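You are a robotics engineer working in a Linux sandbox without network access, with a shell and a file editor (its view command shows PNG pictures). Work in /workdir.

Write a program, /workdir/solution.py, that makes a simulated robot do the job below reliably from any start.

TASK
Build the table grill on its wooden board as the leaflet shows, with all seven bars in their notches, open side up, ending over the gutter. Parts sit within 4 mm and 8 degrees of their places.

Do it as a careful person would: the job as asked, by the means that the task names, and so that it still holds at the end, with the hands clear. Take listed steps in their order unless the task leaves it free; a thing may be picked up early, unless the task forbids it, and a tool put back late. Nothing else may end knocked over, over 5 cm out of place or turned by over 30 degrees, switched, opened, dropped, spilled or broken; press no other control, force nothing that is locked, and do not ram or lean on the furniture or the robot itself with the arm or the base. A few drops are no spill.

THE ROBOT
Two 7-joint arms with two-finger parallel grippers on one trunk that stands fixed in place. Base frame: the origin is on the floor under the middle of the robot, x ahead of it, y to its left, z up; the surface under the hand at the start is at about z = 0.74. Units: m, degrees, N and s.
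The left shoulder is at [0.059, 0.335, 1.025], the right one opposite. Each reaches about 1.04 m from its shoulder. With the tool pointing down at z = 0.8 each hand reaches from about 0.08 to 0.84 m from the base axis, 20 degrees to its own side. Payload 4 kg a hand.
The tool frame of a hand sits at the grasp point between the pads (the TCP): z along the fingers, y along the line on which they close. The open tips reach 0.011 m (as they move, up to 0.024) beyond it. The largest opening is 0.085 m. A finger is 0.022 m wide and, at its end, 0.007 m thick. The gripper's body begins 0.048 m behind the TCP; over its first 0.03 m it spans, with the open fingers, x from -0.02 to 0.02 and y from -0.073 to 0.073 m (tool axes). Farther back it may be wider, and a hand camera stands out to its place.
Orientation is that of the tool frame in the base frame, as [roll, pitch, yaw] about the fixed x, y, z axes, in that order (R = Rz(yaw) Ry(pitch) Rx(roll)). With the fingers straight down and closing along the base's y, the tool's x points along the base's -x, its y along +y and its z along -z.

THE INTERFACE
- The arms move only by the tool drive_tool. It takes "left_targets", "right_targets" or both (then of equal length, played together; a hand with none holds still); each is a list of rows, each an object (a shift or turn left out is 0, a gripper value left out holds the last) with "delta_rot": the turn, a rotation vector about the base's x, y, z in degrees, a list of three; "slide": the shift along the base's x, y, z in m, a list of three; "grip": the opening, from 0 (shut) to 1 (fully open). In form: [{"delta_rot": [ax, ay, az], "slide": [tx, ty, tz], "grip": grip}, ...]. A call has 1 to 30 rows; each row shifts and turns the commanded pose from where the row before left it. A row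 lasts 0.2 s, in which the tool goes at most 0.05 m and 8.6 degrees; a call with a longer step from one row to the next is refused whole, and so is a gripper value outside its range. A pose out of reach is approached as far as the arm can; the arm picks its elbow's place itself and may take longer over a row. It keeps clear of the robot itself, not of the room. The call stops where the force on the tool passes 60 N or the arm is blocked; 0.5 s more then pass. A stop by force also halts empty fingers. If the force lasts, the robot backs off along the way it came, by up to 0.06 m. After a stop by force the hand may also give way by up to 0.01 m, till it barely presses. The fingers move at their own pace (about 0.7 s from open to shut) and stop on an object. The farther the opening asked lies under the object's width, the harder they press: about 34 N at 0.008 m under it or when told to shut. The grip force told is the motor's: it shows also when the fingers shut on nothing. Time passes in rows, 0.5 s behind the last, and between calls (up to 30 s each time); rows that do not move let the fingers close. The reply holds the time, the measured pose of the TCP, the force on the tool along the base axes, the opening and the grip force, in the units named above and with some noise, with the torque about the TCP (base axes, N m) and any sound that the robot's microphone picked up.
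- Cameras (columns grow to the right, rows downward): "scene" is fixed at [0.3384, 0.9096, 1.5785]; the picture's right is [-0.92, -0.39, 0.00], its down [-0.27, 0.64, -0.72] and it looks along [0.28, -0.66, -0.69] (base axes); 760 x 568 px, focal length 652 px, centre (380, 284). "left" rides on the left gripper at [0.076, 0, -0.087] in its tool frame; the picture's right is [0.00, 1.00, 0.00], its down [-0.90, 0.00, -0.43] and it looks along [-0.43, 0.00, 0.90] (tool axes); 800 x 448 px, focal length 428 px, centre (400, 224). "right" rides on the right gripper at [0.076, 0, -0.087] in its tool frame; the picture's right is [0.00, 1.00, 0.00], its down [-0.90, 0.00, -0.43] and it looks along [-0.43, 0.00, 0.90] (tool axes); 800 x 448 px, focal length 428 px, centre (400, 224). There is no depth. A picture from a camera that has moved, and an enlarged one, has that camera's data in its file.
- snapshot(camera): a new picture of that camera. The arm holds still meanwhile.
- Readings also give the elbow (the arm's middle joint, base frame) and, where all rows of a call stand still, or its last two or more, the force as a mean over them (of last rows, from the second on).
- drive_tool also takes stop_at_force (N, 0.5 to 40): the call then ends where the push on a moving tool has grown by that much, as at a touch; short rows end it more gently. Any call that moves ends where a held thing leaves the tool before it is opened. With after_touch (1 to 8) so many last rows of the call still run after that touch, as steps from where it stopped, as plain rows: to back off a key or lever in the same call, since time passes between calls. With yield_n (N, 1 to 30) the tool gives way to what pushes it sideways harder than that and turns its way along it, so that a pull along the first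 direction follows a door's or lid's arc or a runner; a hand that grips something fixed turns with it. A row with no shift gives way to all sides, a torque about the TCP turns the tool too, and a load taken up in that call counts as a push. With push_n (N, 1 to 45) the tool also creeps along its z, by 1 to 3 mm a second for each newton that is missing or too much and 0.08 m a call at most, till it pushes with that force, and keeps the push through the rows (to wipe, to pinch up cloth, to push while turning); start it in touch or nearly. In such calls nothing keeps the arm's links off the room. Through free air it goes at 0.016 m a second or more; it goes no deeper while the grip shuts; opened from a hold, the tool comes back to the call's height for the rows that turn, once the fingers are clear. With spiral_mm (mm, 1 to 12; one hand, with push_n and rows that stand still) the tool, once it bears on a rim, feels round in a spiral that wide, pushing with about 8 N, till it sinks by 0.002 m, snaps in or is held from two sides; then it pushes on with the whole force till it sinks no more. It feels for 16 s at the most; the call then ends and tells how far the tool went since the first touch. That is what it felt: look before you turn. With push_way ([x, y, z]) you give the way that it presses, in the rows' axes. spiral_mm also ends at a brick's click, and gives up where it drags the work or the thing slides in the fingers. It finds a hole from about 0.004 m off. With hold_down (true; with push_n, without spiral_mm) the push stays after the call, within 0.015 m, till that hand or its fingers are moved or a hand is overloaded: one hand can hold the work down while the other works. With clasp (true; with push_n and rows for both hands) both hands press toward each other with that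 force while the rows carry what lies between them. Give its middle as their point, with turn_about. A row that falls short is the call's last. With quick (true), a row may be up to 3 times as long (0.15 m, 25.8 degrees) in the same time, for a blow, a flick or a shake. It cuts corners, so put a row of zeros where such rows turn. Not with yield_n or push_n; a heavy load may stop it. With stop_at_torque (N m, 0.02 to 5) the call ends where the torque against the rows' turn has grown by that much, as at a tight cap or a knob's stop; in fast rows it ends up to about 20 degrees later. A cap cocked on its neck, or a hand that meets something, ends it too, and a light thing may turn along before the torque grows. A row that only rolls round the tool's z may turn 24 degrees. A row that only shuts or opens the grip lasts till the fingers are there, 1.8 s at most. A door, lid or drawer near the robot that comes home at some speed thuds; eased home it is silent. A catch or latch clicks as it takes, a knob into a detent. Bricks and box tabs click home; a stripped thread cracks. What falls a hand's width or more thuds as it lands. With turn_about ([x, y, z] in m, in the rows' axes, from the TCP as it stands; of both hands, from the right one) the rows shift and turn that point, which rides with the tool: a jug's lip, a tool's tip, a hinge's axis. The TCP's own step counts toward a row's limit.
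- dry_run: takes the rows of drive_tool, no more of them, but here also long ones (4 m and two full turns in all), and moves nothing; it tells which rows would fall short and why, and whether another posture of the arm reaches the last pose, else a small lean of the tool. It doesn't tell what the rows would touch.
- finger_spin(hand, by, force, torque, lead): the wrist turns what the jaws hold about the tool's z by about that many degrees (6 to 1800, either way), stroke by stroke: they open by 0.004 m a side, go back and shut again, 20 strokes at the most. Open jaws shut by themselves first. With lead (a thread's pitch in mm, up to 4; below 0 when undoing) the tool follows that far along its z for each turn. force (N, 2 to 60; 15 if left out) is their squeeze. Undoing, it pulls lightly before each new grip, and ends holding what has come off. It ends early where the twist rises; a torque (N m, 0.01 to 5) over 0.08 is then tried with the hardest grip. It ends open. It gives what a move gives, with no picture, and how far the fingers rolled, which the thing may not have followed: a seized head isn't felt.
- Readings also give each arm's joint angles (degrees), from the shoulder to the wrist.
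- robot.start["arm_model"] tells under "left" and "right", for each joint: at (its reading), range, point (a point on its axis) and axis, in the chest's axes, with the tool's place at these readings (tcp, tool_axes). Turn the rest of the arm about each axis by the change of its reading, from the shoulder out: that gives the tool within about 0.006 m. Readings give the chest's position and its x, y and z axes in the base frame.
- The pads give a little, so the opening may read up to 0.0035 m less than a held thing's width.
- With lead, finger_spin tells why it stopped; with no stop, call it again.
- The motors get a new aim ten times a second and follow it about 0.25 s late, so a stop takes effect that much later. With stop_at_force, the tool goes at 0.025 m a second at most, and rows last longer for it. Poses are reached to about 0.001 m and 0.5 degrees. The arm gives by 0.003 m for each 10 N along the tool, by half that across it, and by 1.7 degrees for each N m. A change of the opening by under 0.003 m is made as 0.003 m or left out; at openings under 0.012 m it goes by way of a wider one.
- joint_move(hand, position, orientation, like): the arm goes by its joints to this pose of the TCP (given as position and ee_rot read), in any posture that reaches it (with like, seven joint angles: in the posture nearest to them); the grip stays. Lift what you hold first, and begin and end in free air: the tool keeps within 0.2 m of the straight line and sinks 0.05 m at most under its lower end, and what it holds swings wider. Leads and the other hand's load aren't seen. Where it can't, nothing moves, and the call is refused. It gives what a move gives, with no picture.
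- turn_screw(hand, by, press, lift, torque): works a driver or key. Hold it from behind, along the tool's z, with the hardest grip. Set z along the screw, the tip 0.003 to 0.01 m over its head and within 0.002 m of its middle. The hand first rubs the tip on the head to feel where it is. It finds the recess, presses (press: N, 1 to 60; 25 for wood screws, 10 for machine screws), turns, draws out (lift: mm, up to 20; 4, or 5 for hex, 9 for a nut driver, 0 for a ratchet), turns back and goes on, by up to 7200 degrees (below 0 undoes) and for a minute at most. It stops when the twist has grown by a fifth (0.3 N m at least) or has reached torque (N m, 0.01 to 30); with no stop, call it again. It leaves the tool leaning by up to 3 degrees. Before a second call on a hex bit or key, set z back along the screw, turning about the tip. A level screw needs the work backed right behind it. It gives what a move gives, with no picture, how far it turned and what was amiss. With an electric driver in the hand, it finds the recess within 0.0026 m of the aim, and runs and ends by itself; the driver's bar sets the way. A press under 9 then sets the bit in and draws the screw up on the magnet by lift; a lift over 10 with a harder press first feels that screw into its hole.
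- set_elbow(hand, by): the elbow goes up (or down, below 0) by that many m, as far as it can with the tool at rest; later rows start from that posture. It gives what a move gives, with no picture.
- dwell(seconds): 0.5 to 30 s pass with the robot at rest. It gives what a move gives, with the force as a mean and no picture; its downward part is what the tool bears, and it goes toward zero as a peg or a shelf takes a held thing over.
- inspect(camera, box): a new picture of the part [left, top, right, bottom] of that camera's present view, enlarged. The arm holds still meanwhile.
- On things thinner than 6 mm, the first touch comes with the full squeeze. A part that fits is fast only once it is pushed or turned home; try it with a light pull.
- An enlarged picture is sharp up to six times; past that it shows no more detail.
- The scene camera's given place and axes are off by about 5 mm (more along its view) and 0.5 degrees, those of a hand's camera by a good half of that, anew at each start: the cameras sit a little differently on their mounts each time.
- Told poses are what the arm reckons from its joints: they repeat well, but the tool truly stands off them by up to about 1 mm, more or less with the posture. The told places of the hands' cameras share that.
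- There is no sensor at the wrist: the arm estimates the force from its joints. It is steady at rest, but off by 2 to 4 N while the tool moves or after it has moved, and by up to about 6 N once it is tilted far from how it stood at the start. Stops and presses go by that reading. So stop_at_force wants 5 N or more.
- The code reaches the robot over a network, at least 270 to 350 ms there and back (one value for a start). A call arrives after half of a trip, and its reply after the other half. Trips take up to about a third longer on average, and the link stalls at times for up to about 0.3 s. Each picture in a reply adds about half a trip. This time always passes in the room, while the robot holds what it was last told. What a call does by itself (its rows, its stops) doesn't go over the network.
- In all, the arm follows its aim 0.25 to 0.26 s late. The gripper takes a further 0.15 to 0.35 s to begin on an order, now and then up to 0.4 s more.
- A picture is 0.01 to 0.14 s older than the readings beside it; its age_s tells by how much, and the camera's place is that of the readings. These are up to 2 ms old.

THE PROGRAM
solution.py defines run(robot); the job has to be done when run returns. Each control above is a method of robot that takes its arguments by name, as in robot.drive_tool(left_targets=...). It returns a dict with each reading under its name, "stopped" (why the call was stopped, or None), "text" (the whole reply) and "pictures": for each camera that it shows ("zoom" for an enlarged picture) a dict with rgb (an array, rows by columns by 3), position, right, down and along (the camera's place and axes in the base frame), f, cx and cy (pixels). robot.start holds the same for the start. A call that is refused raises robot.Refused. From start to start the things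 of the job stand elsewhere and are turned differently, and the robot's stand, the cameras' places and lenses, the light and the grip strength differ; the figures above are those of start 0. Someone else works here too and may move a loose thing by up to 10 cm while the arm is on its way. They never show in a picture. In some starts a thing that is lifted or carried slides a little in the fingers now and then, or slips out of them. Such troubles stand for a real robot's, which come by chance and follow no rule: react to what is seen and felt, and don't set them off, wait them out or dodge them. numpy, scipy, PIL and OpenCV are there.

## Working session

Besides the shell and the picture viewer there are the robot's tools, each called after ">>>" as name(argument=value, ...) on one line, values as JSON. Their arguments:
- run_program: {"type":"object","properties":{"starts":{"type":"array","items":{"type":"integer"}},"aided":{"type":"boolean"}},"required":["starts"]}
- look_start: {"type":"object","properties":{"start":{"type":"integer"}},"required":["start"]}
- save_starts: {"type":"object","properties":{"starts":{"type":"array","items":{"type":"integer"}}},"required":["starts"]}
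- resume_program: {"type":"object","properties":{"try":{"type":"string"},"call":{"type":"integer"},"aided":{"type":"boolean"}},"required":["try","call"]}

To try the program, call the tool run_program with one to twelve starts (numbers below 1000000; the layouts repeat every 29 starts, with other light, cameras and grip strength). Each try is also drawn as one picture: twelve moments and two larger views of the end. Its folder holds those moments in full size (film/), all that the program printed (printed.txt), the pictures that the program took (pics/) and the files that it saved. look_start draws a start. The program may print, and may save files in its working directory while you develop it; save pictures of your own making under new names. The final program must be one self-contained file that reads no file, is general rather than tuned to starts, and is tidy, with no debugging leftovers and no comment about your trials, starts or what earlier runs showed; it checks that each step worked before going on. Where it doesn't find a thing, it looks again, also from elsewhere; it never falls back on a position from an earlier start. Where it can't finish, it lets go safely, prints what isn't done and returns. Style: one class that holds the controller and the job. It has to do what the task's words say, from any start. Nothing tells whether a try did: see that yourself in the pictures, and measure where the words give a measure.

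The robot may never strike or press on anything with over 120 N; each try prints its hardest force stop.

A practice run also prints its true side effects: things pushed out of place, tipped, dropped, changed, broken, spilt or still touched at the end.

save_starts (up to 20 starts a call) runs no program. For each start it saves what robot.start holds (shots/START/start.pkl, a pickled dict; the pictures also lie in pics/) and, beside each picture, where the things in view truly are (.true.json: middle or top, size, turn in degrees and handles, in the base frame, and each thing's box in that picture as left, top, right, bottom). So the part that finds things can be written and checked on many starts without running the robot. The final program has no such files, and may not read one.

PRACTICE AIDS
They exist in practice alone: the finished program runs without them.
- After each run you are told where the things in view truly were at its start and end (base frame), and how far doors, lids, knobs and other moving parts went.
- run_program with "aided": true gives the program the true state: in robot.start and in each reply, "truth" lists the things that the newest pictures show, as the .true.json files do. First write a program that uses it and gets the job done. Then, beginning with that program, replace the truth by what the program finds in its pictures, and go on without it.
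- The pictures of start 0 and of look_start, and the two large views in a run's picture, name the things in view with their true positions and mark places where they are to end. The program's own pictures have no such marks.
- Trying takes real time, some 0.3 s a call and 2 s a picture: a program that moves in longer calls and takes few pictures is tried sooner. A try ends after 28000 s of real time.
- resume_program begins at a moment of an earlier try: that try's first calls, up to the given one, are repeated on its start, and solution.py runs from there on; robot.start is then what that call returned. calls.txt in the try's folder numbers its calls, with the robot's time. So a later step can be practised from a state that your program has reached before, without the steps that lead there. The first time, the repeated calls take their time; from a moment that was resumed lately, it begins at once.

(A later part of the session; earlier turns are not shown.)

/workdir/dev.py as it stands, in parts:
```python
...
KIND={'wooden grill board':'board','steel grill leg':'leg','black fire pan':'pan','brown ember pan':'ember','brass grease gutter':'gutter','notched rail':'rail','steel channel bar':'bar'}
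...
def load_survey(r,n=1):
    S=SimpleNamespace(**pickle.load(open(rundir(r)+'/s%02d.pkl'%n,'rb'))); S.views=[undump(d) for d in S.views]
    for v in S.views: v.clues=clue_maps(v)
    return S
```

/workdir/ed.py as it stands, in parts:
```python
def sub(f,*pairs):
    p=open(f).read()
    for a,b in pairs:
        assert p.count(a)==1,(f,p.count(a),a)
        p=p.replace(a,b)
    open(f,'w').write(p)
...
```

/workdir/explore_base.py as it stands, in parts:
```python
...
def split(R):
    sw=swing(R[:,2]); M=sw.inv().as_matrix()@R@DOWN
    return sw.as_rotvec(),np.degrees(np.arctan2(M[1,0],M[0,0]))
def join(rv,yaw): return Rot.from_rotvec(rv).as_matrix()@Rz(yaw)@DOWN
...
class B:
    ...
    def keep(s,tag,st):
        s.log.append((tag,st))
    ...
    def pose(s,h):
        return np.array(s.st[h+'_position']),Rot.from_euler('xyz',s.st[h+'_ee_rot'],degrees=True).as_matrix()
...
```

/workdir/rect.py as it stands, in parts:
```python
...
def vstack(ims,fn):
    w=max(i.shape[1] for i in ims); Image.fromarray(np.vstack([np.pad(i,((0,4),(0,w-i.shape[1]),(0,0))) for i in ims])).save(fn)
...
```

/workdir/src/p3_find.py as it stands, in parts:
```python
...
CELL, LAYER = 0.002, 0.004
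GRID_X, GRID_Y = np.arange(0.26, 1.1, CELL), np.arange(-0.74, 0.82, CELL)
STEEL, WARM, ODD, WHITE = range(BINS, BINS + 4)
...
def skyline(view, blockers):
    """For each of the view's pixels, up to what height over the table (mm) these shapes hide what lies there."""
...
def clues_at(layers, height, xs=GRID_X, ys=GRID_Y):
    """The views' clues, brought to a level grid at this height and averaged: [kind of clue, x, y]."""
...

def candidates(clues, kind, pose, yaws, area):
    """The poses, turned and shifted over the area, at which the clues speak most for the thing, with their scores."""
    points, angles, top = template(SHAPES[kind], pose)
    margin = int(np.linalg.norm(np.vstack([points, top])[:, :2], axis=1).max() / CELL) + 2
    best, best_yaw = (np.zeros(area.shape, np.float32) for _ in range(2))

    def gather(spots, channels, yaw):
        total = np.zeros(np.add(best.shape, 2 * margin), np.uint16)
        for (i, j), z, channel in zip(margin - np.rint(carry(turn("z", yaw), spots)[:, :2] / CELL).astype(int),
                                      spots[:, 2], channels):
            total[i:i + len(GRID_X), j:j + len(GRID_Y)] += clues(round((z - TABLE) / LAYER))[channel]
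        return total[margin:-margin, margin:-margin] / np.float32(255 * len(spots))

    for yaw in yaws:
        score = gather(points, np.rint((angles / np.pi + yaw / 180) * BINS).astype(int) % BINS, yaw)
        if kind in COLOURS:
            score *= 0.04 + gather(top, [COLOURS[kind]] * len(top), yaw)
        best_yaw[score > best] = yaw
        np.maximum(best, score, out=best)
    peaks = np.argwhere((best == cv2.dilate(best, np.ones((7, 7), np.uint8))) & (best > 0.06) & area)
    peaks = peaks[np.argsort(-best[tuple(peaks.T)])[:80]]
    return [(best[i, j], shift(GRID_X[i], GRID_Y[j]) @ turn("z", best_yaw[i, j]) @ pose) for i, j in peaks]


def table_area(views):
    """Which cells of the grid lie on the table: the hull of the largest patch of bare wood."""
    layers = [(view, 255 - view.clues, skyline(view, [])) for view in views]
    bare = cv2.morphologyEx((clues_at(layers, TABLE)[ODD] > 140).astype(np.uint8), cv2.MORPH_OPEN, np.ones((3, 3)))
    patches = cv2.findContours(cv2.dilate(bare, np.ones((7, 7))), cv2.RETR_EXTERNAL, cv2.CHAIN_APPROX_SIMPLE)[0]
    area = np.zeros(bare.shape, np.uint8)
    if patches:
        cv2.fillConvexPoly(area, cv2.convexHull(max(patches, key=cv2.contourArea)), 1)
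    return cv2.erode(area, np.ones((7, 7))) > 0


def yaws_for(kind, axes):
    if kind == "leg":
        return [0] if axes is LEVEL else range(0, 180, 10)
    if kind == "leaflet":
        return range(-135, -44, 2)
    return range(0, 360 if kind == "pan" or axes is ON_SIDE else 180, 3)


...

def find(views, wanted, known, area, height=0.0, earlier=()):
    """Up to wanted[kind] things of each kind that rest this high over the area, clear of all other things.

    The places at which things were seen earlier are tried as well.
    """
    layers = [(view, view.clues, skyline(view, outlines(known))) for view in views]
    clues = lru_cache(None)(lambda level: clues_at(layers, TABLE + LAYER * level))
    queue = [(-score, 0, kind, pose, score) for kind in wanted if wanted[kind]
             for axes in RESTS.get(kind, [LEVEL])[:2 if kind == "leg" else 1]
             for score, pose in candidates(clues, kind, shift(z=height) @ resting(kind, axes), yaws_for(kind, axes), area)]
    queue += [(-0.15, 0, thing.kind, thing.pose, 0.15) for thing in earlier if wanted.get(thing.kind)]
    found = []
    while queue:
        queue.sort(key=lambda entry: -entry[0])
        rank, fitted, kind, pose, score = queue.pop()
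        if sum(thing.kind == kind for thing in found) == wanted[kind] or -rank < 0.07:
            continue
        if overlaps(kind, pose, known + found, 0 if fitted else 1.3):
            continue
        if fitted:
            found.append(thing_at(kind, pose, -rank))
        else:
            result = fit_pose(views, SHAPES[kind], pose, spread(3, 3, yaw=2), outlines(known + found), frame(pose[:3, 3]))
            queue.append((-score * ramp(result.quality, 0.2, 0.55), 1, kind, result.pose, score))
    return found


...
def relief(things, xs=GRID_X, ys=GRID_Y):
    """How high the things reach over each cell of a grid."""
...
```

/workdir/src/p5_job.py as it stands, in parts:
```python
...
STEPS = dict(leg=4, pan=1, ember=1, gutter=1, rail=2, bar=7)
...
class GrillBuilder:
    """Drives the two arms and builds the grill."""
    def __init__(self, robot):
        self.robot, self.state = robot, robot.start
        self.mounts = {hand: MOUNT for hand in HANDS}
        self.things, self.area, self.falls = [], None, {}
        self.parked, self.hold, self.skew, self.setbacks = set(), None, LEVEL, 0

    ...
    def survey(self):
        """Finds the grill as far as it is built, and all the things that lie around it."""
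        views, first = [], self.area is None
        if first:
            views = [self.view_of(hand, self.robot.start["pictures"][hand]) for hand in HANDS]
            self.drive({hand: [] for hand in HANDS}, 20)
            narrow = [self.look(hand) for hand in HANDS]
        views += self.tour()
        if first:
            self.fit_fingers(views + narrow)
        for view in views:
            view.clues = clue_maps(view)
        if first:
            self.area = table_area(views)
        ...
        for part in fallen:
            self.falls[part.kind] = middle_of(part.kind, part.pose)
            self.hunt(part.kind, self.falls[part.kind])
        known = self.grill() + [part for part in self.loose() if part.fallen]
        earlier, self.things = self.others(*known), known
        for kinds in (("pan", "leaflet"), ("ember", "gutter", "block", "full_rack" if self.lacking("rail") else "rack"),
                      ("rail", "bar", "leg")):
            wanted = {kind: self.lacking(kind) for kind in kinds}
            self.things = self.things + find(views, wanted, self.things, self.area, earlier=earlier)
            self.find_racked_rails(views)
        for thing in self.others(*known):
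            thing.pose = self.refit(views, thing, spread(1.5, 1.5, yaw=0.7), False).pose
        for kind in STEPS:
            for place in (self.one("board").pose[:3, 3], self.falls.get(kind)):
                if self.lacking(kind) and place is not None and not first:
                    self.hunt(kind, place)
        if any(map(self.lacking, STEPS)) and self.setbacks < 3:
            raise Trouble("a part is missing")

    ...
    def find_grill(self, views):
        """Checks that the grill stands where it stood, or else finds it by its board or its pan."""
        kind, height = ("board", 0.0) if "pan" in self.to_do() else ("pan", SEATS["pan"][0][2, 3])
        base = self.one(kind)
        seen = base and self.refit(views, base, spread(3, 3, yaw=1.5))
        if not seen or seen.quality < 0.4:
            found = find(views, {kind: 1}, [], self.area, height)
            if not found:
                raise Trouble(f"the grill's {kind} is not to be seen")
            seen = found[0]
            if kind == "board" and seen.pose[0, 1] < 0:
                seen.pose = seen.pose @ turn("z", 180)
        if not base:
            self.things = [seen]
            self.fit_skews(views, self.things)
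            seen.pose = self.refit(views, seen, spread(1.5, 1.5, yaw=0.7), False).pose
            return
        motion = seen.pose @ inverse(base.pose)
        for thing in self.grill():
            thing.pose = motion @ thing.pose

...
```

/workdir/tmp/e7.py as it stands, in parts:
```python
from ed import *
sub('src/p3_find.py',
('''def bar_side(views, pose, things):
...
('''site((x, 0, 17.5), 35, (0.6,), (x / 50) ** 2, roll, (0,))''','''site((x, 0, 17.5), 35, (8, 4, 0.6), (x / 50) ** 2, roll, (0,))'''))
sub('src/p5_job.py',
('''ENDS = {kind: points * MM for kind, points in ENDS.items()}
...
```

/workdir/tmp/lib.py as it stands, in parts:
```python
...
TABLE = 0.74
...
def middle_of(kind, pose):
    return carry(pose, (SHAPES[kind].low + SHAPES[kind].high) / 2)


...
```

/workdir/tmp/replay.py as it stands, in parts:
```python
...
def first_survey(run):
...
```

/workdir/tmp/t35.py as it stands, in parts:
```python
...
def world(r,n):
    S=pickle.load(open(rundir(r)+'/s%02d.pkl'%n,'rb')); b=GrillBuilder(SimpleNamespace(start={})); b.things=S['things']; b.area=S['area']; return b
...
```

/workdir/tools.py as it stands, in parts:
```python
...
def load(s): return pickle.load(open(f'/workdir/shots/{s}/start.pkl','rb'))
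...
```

View /workdir/runs/023_start100/film.png

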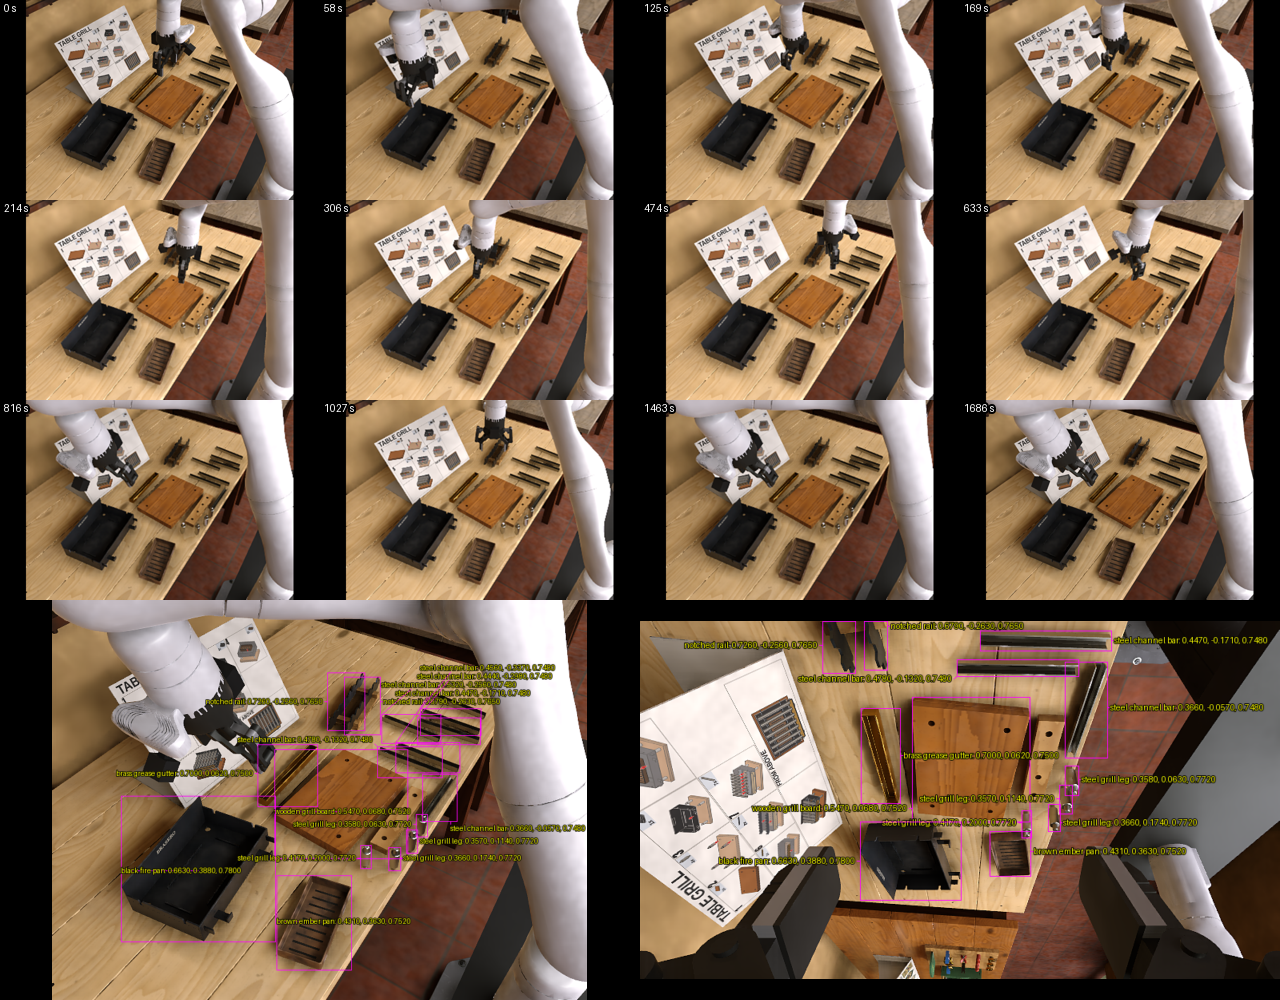

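```bash
cd /workdir && cat tmp/replay.py; cat > tmp/t39.py <<'EOF'
from dev import *
S=load_survey('023_start100',1)
layers=[(v,255-v.clues,skyline(v,[])) for v in S.views]
b=clues_at(layers,TABLE)[ODD]
im=np.hstack([np.dstack([b]*3),np.dstack([255*S.area.astype(np.uint8)]*3)])[::-1]
cv2.imwrite('tmp/m1.png',np.vstack([b[::-1,::-1],255*S.area.astype(np.uint8)[::-1,::-1]]))
EOF
./py tmp/t39.py
```

```text
"""offline first survey from a run's pictures"""
from dev import *
import resource, faulthandler
def pose_of(p):
    g=lambda *ks: next(np.array(p[k],float) for k in ks if k in p)
    return frame(g('position'),np.c_[g('right'),g('down'),g('along')])
def first_survey(run):
    P=[loadpic(f) for f in sorted(glob.glob(f'runs/{run}/pics/*.png')) if 'scene' not in f][:12]
    b=GrillBuilder(SimpleNamespace(start=dict(pictures=dict(left=P[0],right=P[1]))))
    st=dict(k=0)
    def at(k):
        st['k']=k
    b.tool=lambda h:(lambda T:frame(T[:3,3],Rotation.from_matrix(T[:3,:3]).as_matrix()))(pose_of(P[st['k']+HANDS.index(h)])@inverse(MOUNT))
    b.opening=lambda h:20.0 if st['k']==2 else 85.1
    b.drive=lambda *a,**k:at(st['k']+2); b.route=lambda *a:[]; b.raise_elbow=b.wrist_flipped=lambda h:None
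    b.look=lambda h:b.view_of(h,P[st['k']+HANDS.index(h)])
    b.survey(); return b
if __name__=='__main__':
    faulthandler.dump_traceback_later(100,exit=True)
    t=time.time(); b=first_survey(sys.argv[1]); print(time.time()-t,resource.getrusage(0).ru_maxrss/1e3,'MB')
    print([(t.kind,round(float(t.score),2)) for t in b.things])
    t=time.time(); p=b.choose('leg'); print(time.time()-t,resource.getrusage(0).ru_maxrss/1e3,'MB')
```

View /workdir/tmp/m1.png

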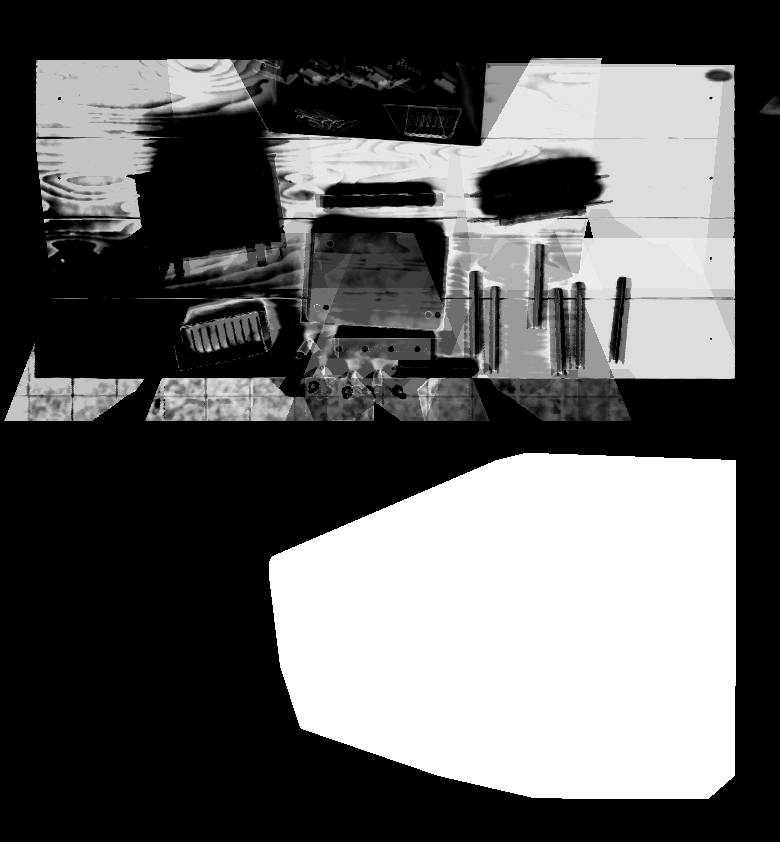

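```bash
cd /workdir && cat > tmp/t40.py <<'EOF'
from dev import *
ims=[]
for d in sorted(glob.glob('runs/0*/s01.pkl')):
    r=d.split('/')[1]
    if r[:3]<'016' or r[:3] in('019','020'): continue
    S=SimpleNamespace(**pickle.load(open(d,'rb')))
    a=np.dstack([S.area.astype(np.uint8)*200]*3); h=relief(S.things)>TABLE+.001; a[h]=(0,0,255)
    a=cv2.resize(a[::-1,::-1],None,fx=.33,fy=.33,interpolation=cv2.INTER_AREA); cv2.putText(a,r[1:3]+'_'+r[9:],(2,12),0,.4,(0,255,0)); ims.append(a)
while len(ims)%6: ims.append(ims[0]*0)
cv2.imwrite('tmp/m1.png',np.vstack([np.hstack(ims[k:k+6]) for k in range(0,len(ims),6)]))
EOF
./py tmp/t40.py
```

```text
(no output)
```

View /workdir/tmp/m1.png

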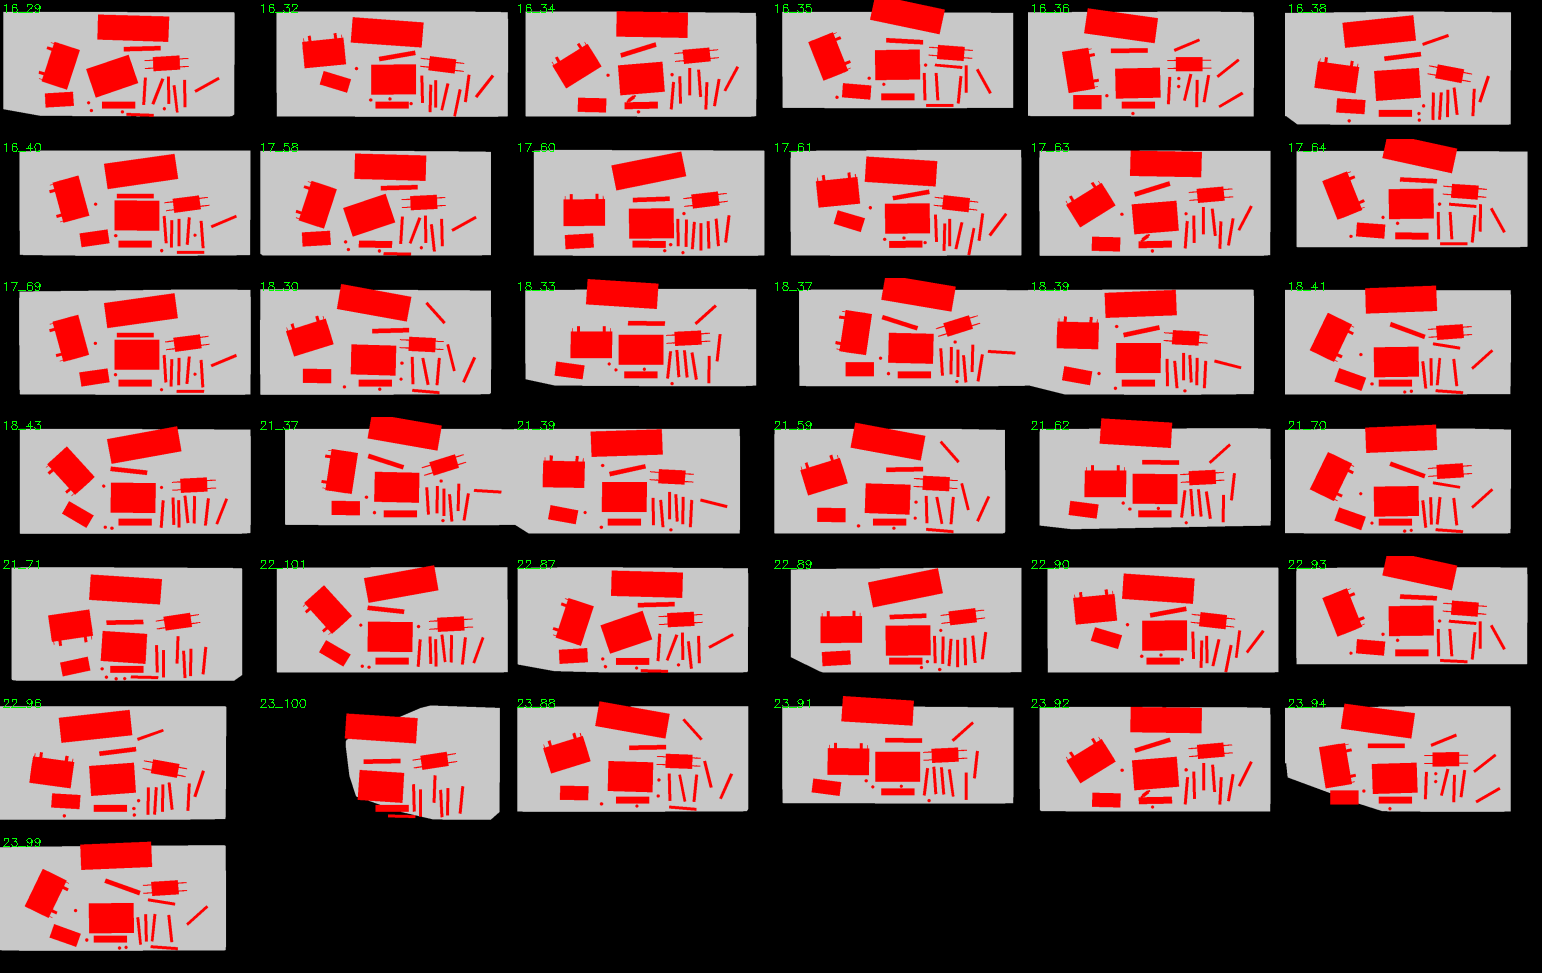

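```bash
cd /workdir && cat > tmp/e8.py <<'EOF'
from ed import *
sub('src/p3_find.py',
('''def candidates(clues, kind, pose, yaws, area):
    """The poses, turned and shifted over the area, at which''','''def candidates(clues, kind, pose, yaws):
    """The poses, turned and shifted over the grid, at which'''),
('''np.zeros(area.shape, np.float32) for _ in range(2))''','''np.zeros((len(GRID_X), len(GRID_Y)), np.float32) for _ in range(2))'''),
(''' & (best > 0.06) & area)''',''' & (best > 0.06))'''),
('''def table_area(views):
    """Which cells of the grid lie on the table: the hull of the largest patch of bare wood."""
''','''def table_area(views, things):
    """Which cells of the grid surely lie on the table: the hull of the largest patch of bare wood and of the things."""
'''),
('''    area = np.zeros(bare.shape, np.uint8)
    if patches:
        cv2.fillConvexPoly(area, cv2.convexHull(max(patches, key=cv2.contourArea)), 1)
''','''    cells = [np.rint((thing.pose[1::-1, 3] - (GRID_Y[0], GRID_X[0])) / CELL) for thing in things]
    cells += list(max(patches, key=cv2.contourArea)[:, 0]) if patches else []
    area = cv2.fillConvexPoly(np.zeros(bare.shape, np.uint8), cv2.convexHull(np.array(cells, np.int32)), 1)
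'''),
('''def find(views, wanted, known, area, height=0.0, earlier=()):
    """Up to wanted[kind] things of each kind that rest this high over the area,''','''def find(views, wanted, known, height=0.0, earlier=()):
    """Up to wanted[kind] things of each kind that rest this high over the table,'''),
('''yaws_for(kind, axes), area)]''','''yaws_for(kind, axes))]'''))
sub('src/p5_job.py',
('''        self.things, self.area, self.falls = [], None, {}
''','''        self.things, self.area, self.falls, self.toured = [], None, {}, False
'''),
('''        views, first = [], self.area is None
''','''        views, first, self.toured = [], not self.toured, True
'''),
('''        if first:
            self.area = table_area(views)
''',''),
('''find(views, wanted, self.things, self.area, earlier=earlier)''','''find(views, wanted, self.things, earlier=earlier)'''),
('''        for kind in STEPS:
            for place in''','''        if self.area is None:
            self.area = table_area(views, self.things)
        for kind in STEPS:
            for place in'''),
('''find(views, {kind: 1}, [], self.area, height)''','''find(views, {kind: 1}, [], height)'''))
EOF
PYTHONPATH=. python3 tmp/e8.py
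cat > tmp/t41.py <<'EOF'
"""replay first surveys of all runs; compare with the truth"""
from replay import *
runs=[d.split('/')[1] for d in sorted(glob.glob('runs/0*/world.pkl'))]
runs=[r for r in runs if r[:3]>='014' and r[:3] not in('019',)]
if len(sys.argv)>3: runs=[r for r in runs if any(a in r for a in sys.argv[3:])]
seen=set(); runs=[r for r in runs[::-1] if r[9:] not in seen and not seen.add(r[9:])]
for r in runs[int(sys.argv[1])::int(sys.argv[2])]:
    t0=time.time()
    W=pickle.load(open(f'runs/{r}/world.pkl','rb')); T={}
    for c,ts in W['truths']:
        if c<24:
            for t in ts: T[(t['name'],tuple(np.round(t['centre'],2)))]=t
    import lib; keep={}; old=GrillBuilder.survey
    def sv(self):
        keep['b']=self; old(self)
    GrillBuilder.survey=sv
    try: first_survey(r); msg=''
    except Trouble as e: msg=str(e)
    GrillBuilder.survey=old; b=keep['b']; worst=0; miss=[]
    for t in T.values():
        k=KIND.get(t['name'])
        if k:
            d=min([np.linalg.norm((middle_of(k,x.pose)-t['centre'])[:2]) for x in b.things if x.kind==k]+[9]); worst=max(worst,d if d<.01 else 0)
            if d>=.01: miss.append(k)
    lo={k:min([x.score for x in b.things if x.kind==k]+[9]) for k in('board','leg','pan','ember','gutter','rail','bar','block','rack','leaflet')}
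    print(r,len(b.things),msg,'MISS' if miss else '',*miss,'worst %.1f'%(worst*1e3),' '.join('%s %.2f'%(k[:3],v) for k,v in lo.items()),'%.0fs'%(time.time()-t0),flush=True)
EOF
sed -i 's/^from dev import \*/from dev import */' tmp/replay.py
(timeout 570 ./py tmp/t41.py 0 2 > tmp/a0.txt 2>&1 & timeout 570 ./py tmp/t41.py 1 2 > tmp/a1.txt 2>&1; wait); cat tmp/a0.txt tmp/a1.txt
```

```text
023_start99 20   worst 1.5 boa 0.51 leg 0.51 pan 0.27 emb 0.45 gut 0.52 rai 0.49 bar 0.32 blo 0.40 rac 0.16 lea 0.39 39s
023_start92 20   worst 3.1 boa 0.40 leg 0.28 pan 0.29 emb 0.43 gut 0.58 rai 0.61 bar 0.28 blo 0.50 rac 0.29 lea 0.47 29s
023_start88 20   worst 2.5 boa 0.46 leg 0.39 pan 0.33 emb 0.45 gut 0.58 rai 0.55 bar 0.31 blo 0.61 rac 0.27 lea 0.41 35s
022_start96 20   worst 2.2 boa 0.53 leg 0.54 pan 0.21 emb 0.38 gut 0.54 rai 0.63 bar 0.32 blo 0.45 rac 0.28 lea 0.39 36s
022_start90 20   worst 3.2 boa 0.53 leg 0.35 pan 0.19 emb 0.45 gut 0.57 rai 0.61 bar 0.18 blo 0.59 rac 0.38 lea 0.43 37s
022_start87 20   worst 3.0 boa 0.49 leg 0.50 pan 0.38 emb 0.42 gut 0.57 rai 0.64 bar 0.28 blo 0.66 rac 0.35 lea 0.43 32s
021_start71 20   worst 1.7 boa 0.58 leg 0.51 pan 0.37 emb 0.43 gut 0.52 rai 0.61 bar 0.29 blo 0.68 rac 0.35 lea 0.44 33s
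021_start62 20   worst 4.6 boa 0.55 leg 0.21 pan 0.25 emb 0.20 gut 0.59 rai 0.59 bar 0.30 blo 0.36 rac 0.35 lea 0.46 40s
021_start39 20   worst 1.8 boa 0.57 leg 0.40 pan 0.27 emb 0.41 gut 0.53 rai 0.63 bar 0.31 blo 0.41 rac 0.28 lea 0.43 39s
020_start65 20   worst 1.6 boa 0.43 leg 0.39 pan 0.30 emb 0.42 gut 0.56 rai 0.61 bar 0.31 blo 0.46 rac 0.31 lea 0.38 31s
020_start60 20   worst 2.0 boa 0.56 leg 0.45 pan 0.24 emb 0.30 gut 0.54 rai 0.56 bar 0.29 blo 0.38 rac 0.25 lea 0.55 28s
018_start43 20   worst 1.9 boa 0.60 leg 0.50 pan 0.36 emb 0.52 gut 0.56 rai 0.57 bar 0.34 blo 0.57 rac 0.30 lea 0.46 37s
018_start33 20   worst 1.7 boa 0.59 leg 0.44 pan 0.41 emb 0.36 gut 0.59 rai 0.64 bar 0.31 blo 0.54 rac 0.34 lea 0.41 41s
017_start69 20   worst 1.9 boa 0.36 leg 0.39 pan 0.30 emb 0.43 gut 0.60 rai 0.66 bar 0.32 blo 0.36 rac 0.31 lea 0.41 49s
017_start61 20   worst 4.0 boa 0.57 leg 0.38 pan 0.37 emb 0.49 gut 0.52 rai 0.61 bar 0.20 blo 0.57 rac 0.40 lea 0.43 35s
023_start94 20   worst 1.7 boa 0.40 leg 0.39 pan 0.38 emb 0.47 gut 0.51 rai 0.58 bar 0.27 blo 0.64 rac 0.29 lea 0.39 37s
023_start91 20   worst 2.2 boa 0.57 leg 0.40 pan 0.33 emb 0.32 gut 0.57 rai 0.59 bar 0.29 blo 0.46 rac 0.31 lea 0.38 30s
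023_start100 20   worst 3.2 boa 0.35 leg 0.38 pan 0.42 emb 0.41 gut 0.49 rai 0.51 bar 0.29 blo 0.57 rac 0.24 lea 0.42 39s
022_start93 20   worst 1.6 boa 0.47 leg 0.21 pan 0.22 emb 0.36 gut 0.58 rai 0.54 bar 0.32 blo 0.34 rac 0.24 lea 0.29 33s
022_start89 20   worst 2.5 boa 0.45 leg 0.42 pan 0.41 emb 0.33 gut 0.55 rai 0.57 bar 0.30 blo 0.40 rac 0.28 lea 0.51 37s
022_start101 20   worst 3.2 boa 0.55 leg 0.52 pan 0.33 emb 0.45 gut 0.59 rai 0.57 bar 0.34 blo 0.44 rac 0.36 lea 0.41 33s
021_start70 20   worst 2.0 boa 0.45 leg 0.50 pan 0.33 emb 0.48 gut 0.54 rai 0.61 bar 0.35 blo 0.61 rac 0.26 lea 0.38 33s
021_start59 20   worst 3.6 boa 0.50 leg 0.44 pan 0.30 emb 0.42 gut 0.50 rai 0.54 bar 0.24 blo 0.56 rac 0.26 lea 0.41 36s
021_start37 20   worst 1.5 boa 0.55 leg 0.46 pan 0.33 emb 0.43 gut 0.57 rai 0.58 bar 0.30 blo 0.62 rac 0.31 lea 0.36 37s
020_start63 20   worst 2.0 boa 0.35 leg 0.24 pan 0.17 emb 0.36 gut 0.58 rai 0.53 bar 0.23 blo 0.37 rac 0.22 lea 0.51 32s
020_start58 20   worst 1.6 boa 0.53 leg 0.49 pan 0.33 emb 0.40 gut 0.54 rai 0.62 bar 0.30 blo 0.55 rac 0.32 lea 0.43 25s
018_start41 20   worst 1.7 boa 0.54 leg 0.39 pan 0.29 emb 0.42 gut 0.53 rai 0.58 bar 0.28 blo 0.65 rac 0.27 lea 0.35 39s
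018_start30 20   worst 2.2 boa 0.40 leg 0.28 pan 0.26 emb 0.41 gut 0.56 rai 0.52 bar 0.23 blo 0.36 rac 0.24 lea 0.39 36s
017_start64 20   worst 3.3 boa 0.49 leg 0.22 pan 0.33 emb 0.36 gut 0.55 rai 0.66 bar 0.29 blo 0.25 rac 0.26 lea 0.27 47s
016_start40 20   worst 3.1 boa 0.51 leg 0.41 pan 0.33 emb 0.48 gut 0.55 rai 0.60 bar 0.27 blo 0.54 rac 0.30 lea 0.41 38s
016_start36 20   worst 2.3 boa 0.46 leg 0.46 pan 0.39 emb 0.43 gut 0.55 rai 0.61 bar 0.34 blo 0.61 rac 0.29 lea 0.37 33s
```

```bash
cd /workdir; wc -l src/*.py; ls runs* 2>/dev/null | tail
```

```text
   74 src/p0_head.py
  214 src/p1_shapes.py
  241 src/p2_vision.py
  304 src/p3_find.py
  311 src/p4_arms.py
  668 src/p5_job.py
 1812 total
022_start89
022_start90
022_start93
022_start96
023_start100
023_start88
023_start91
023_start92
023_start94
023_start99
```

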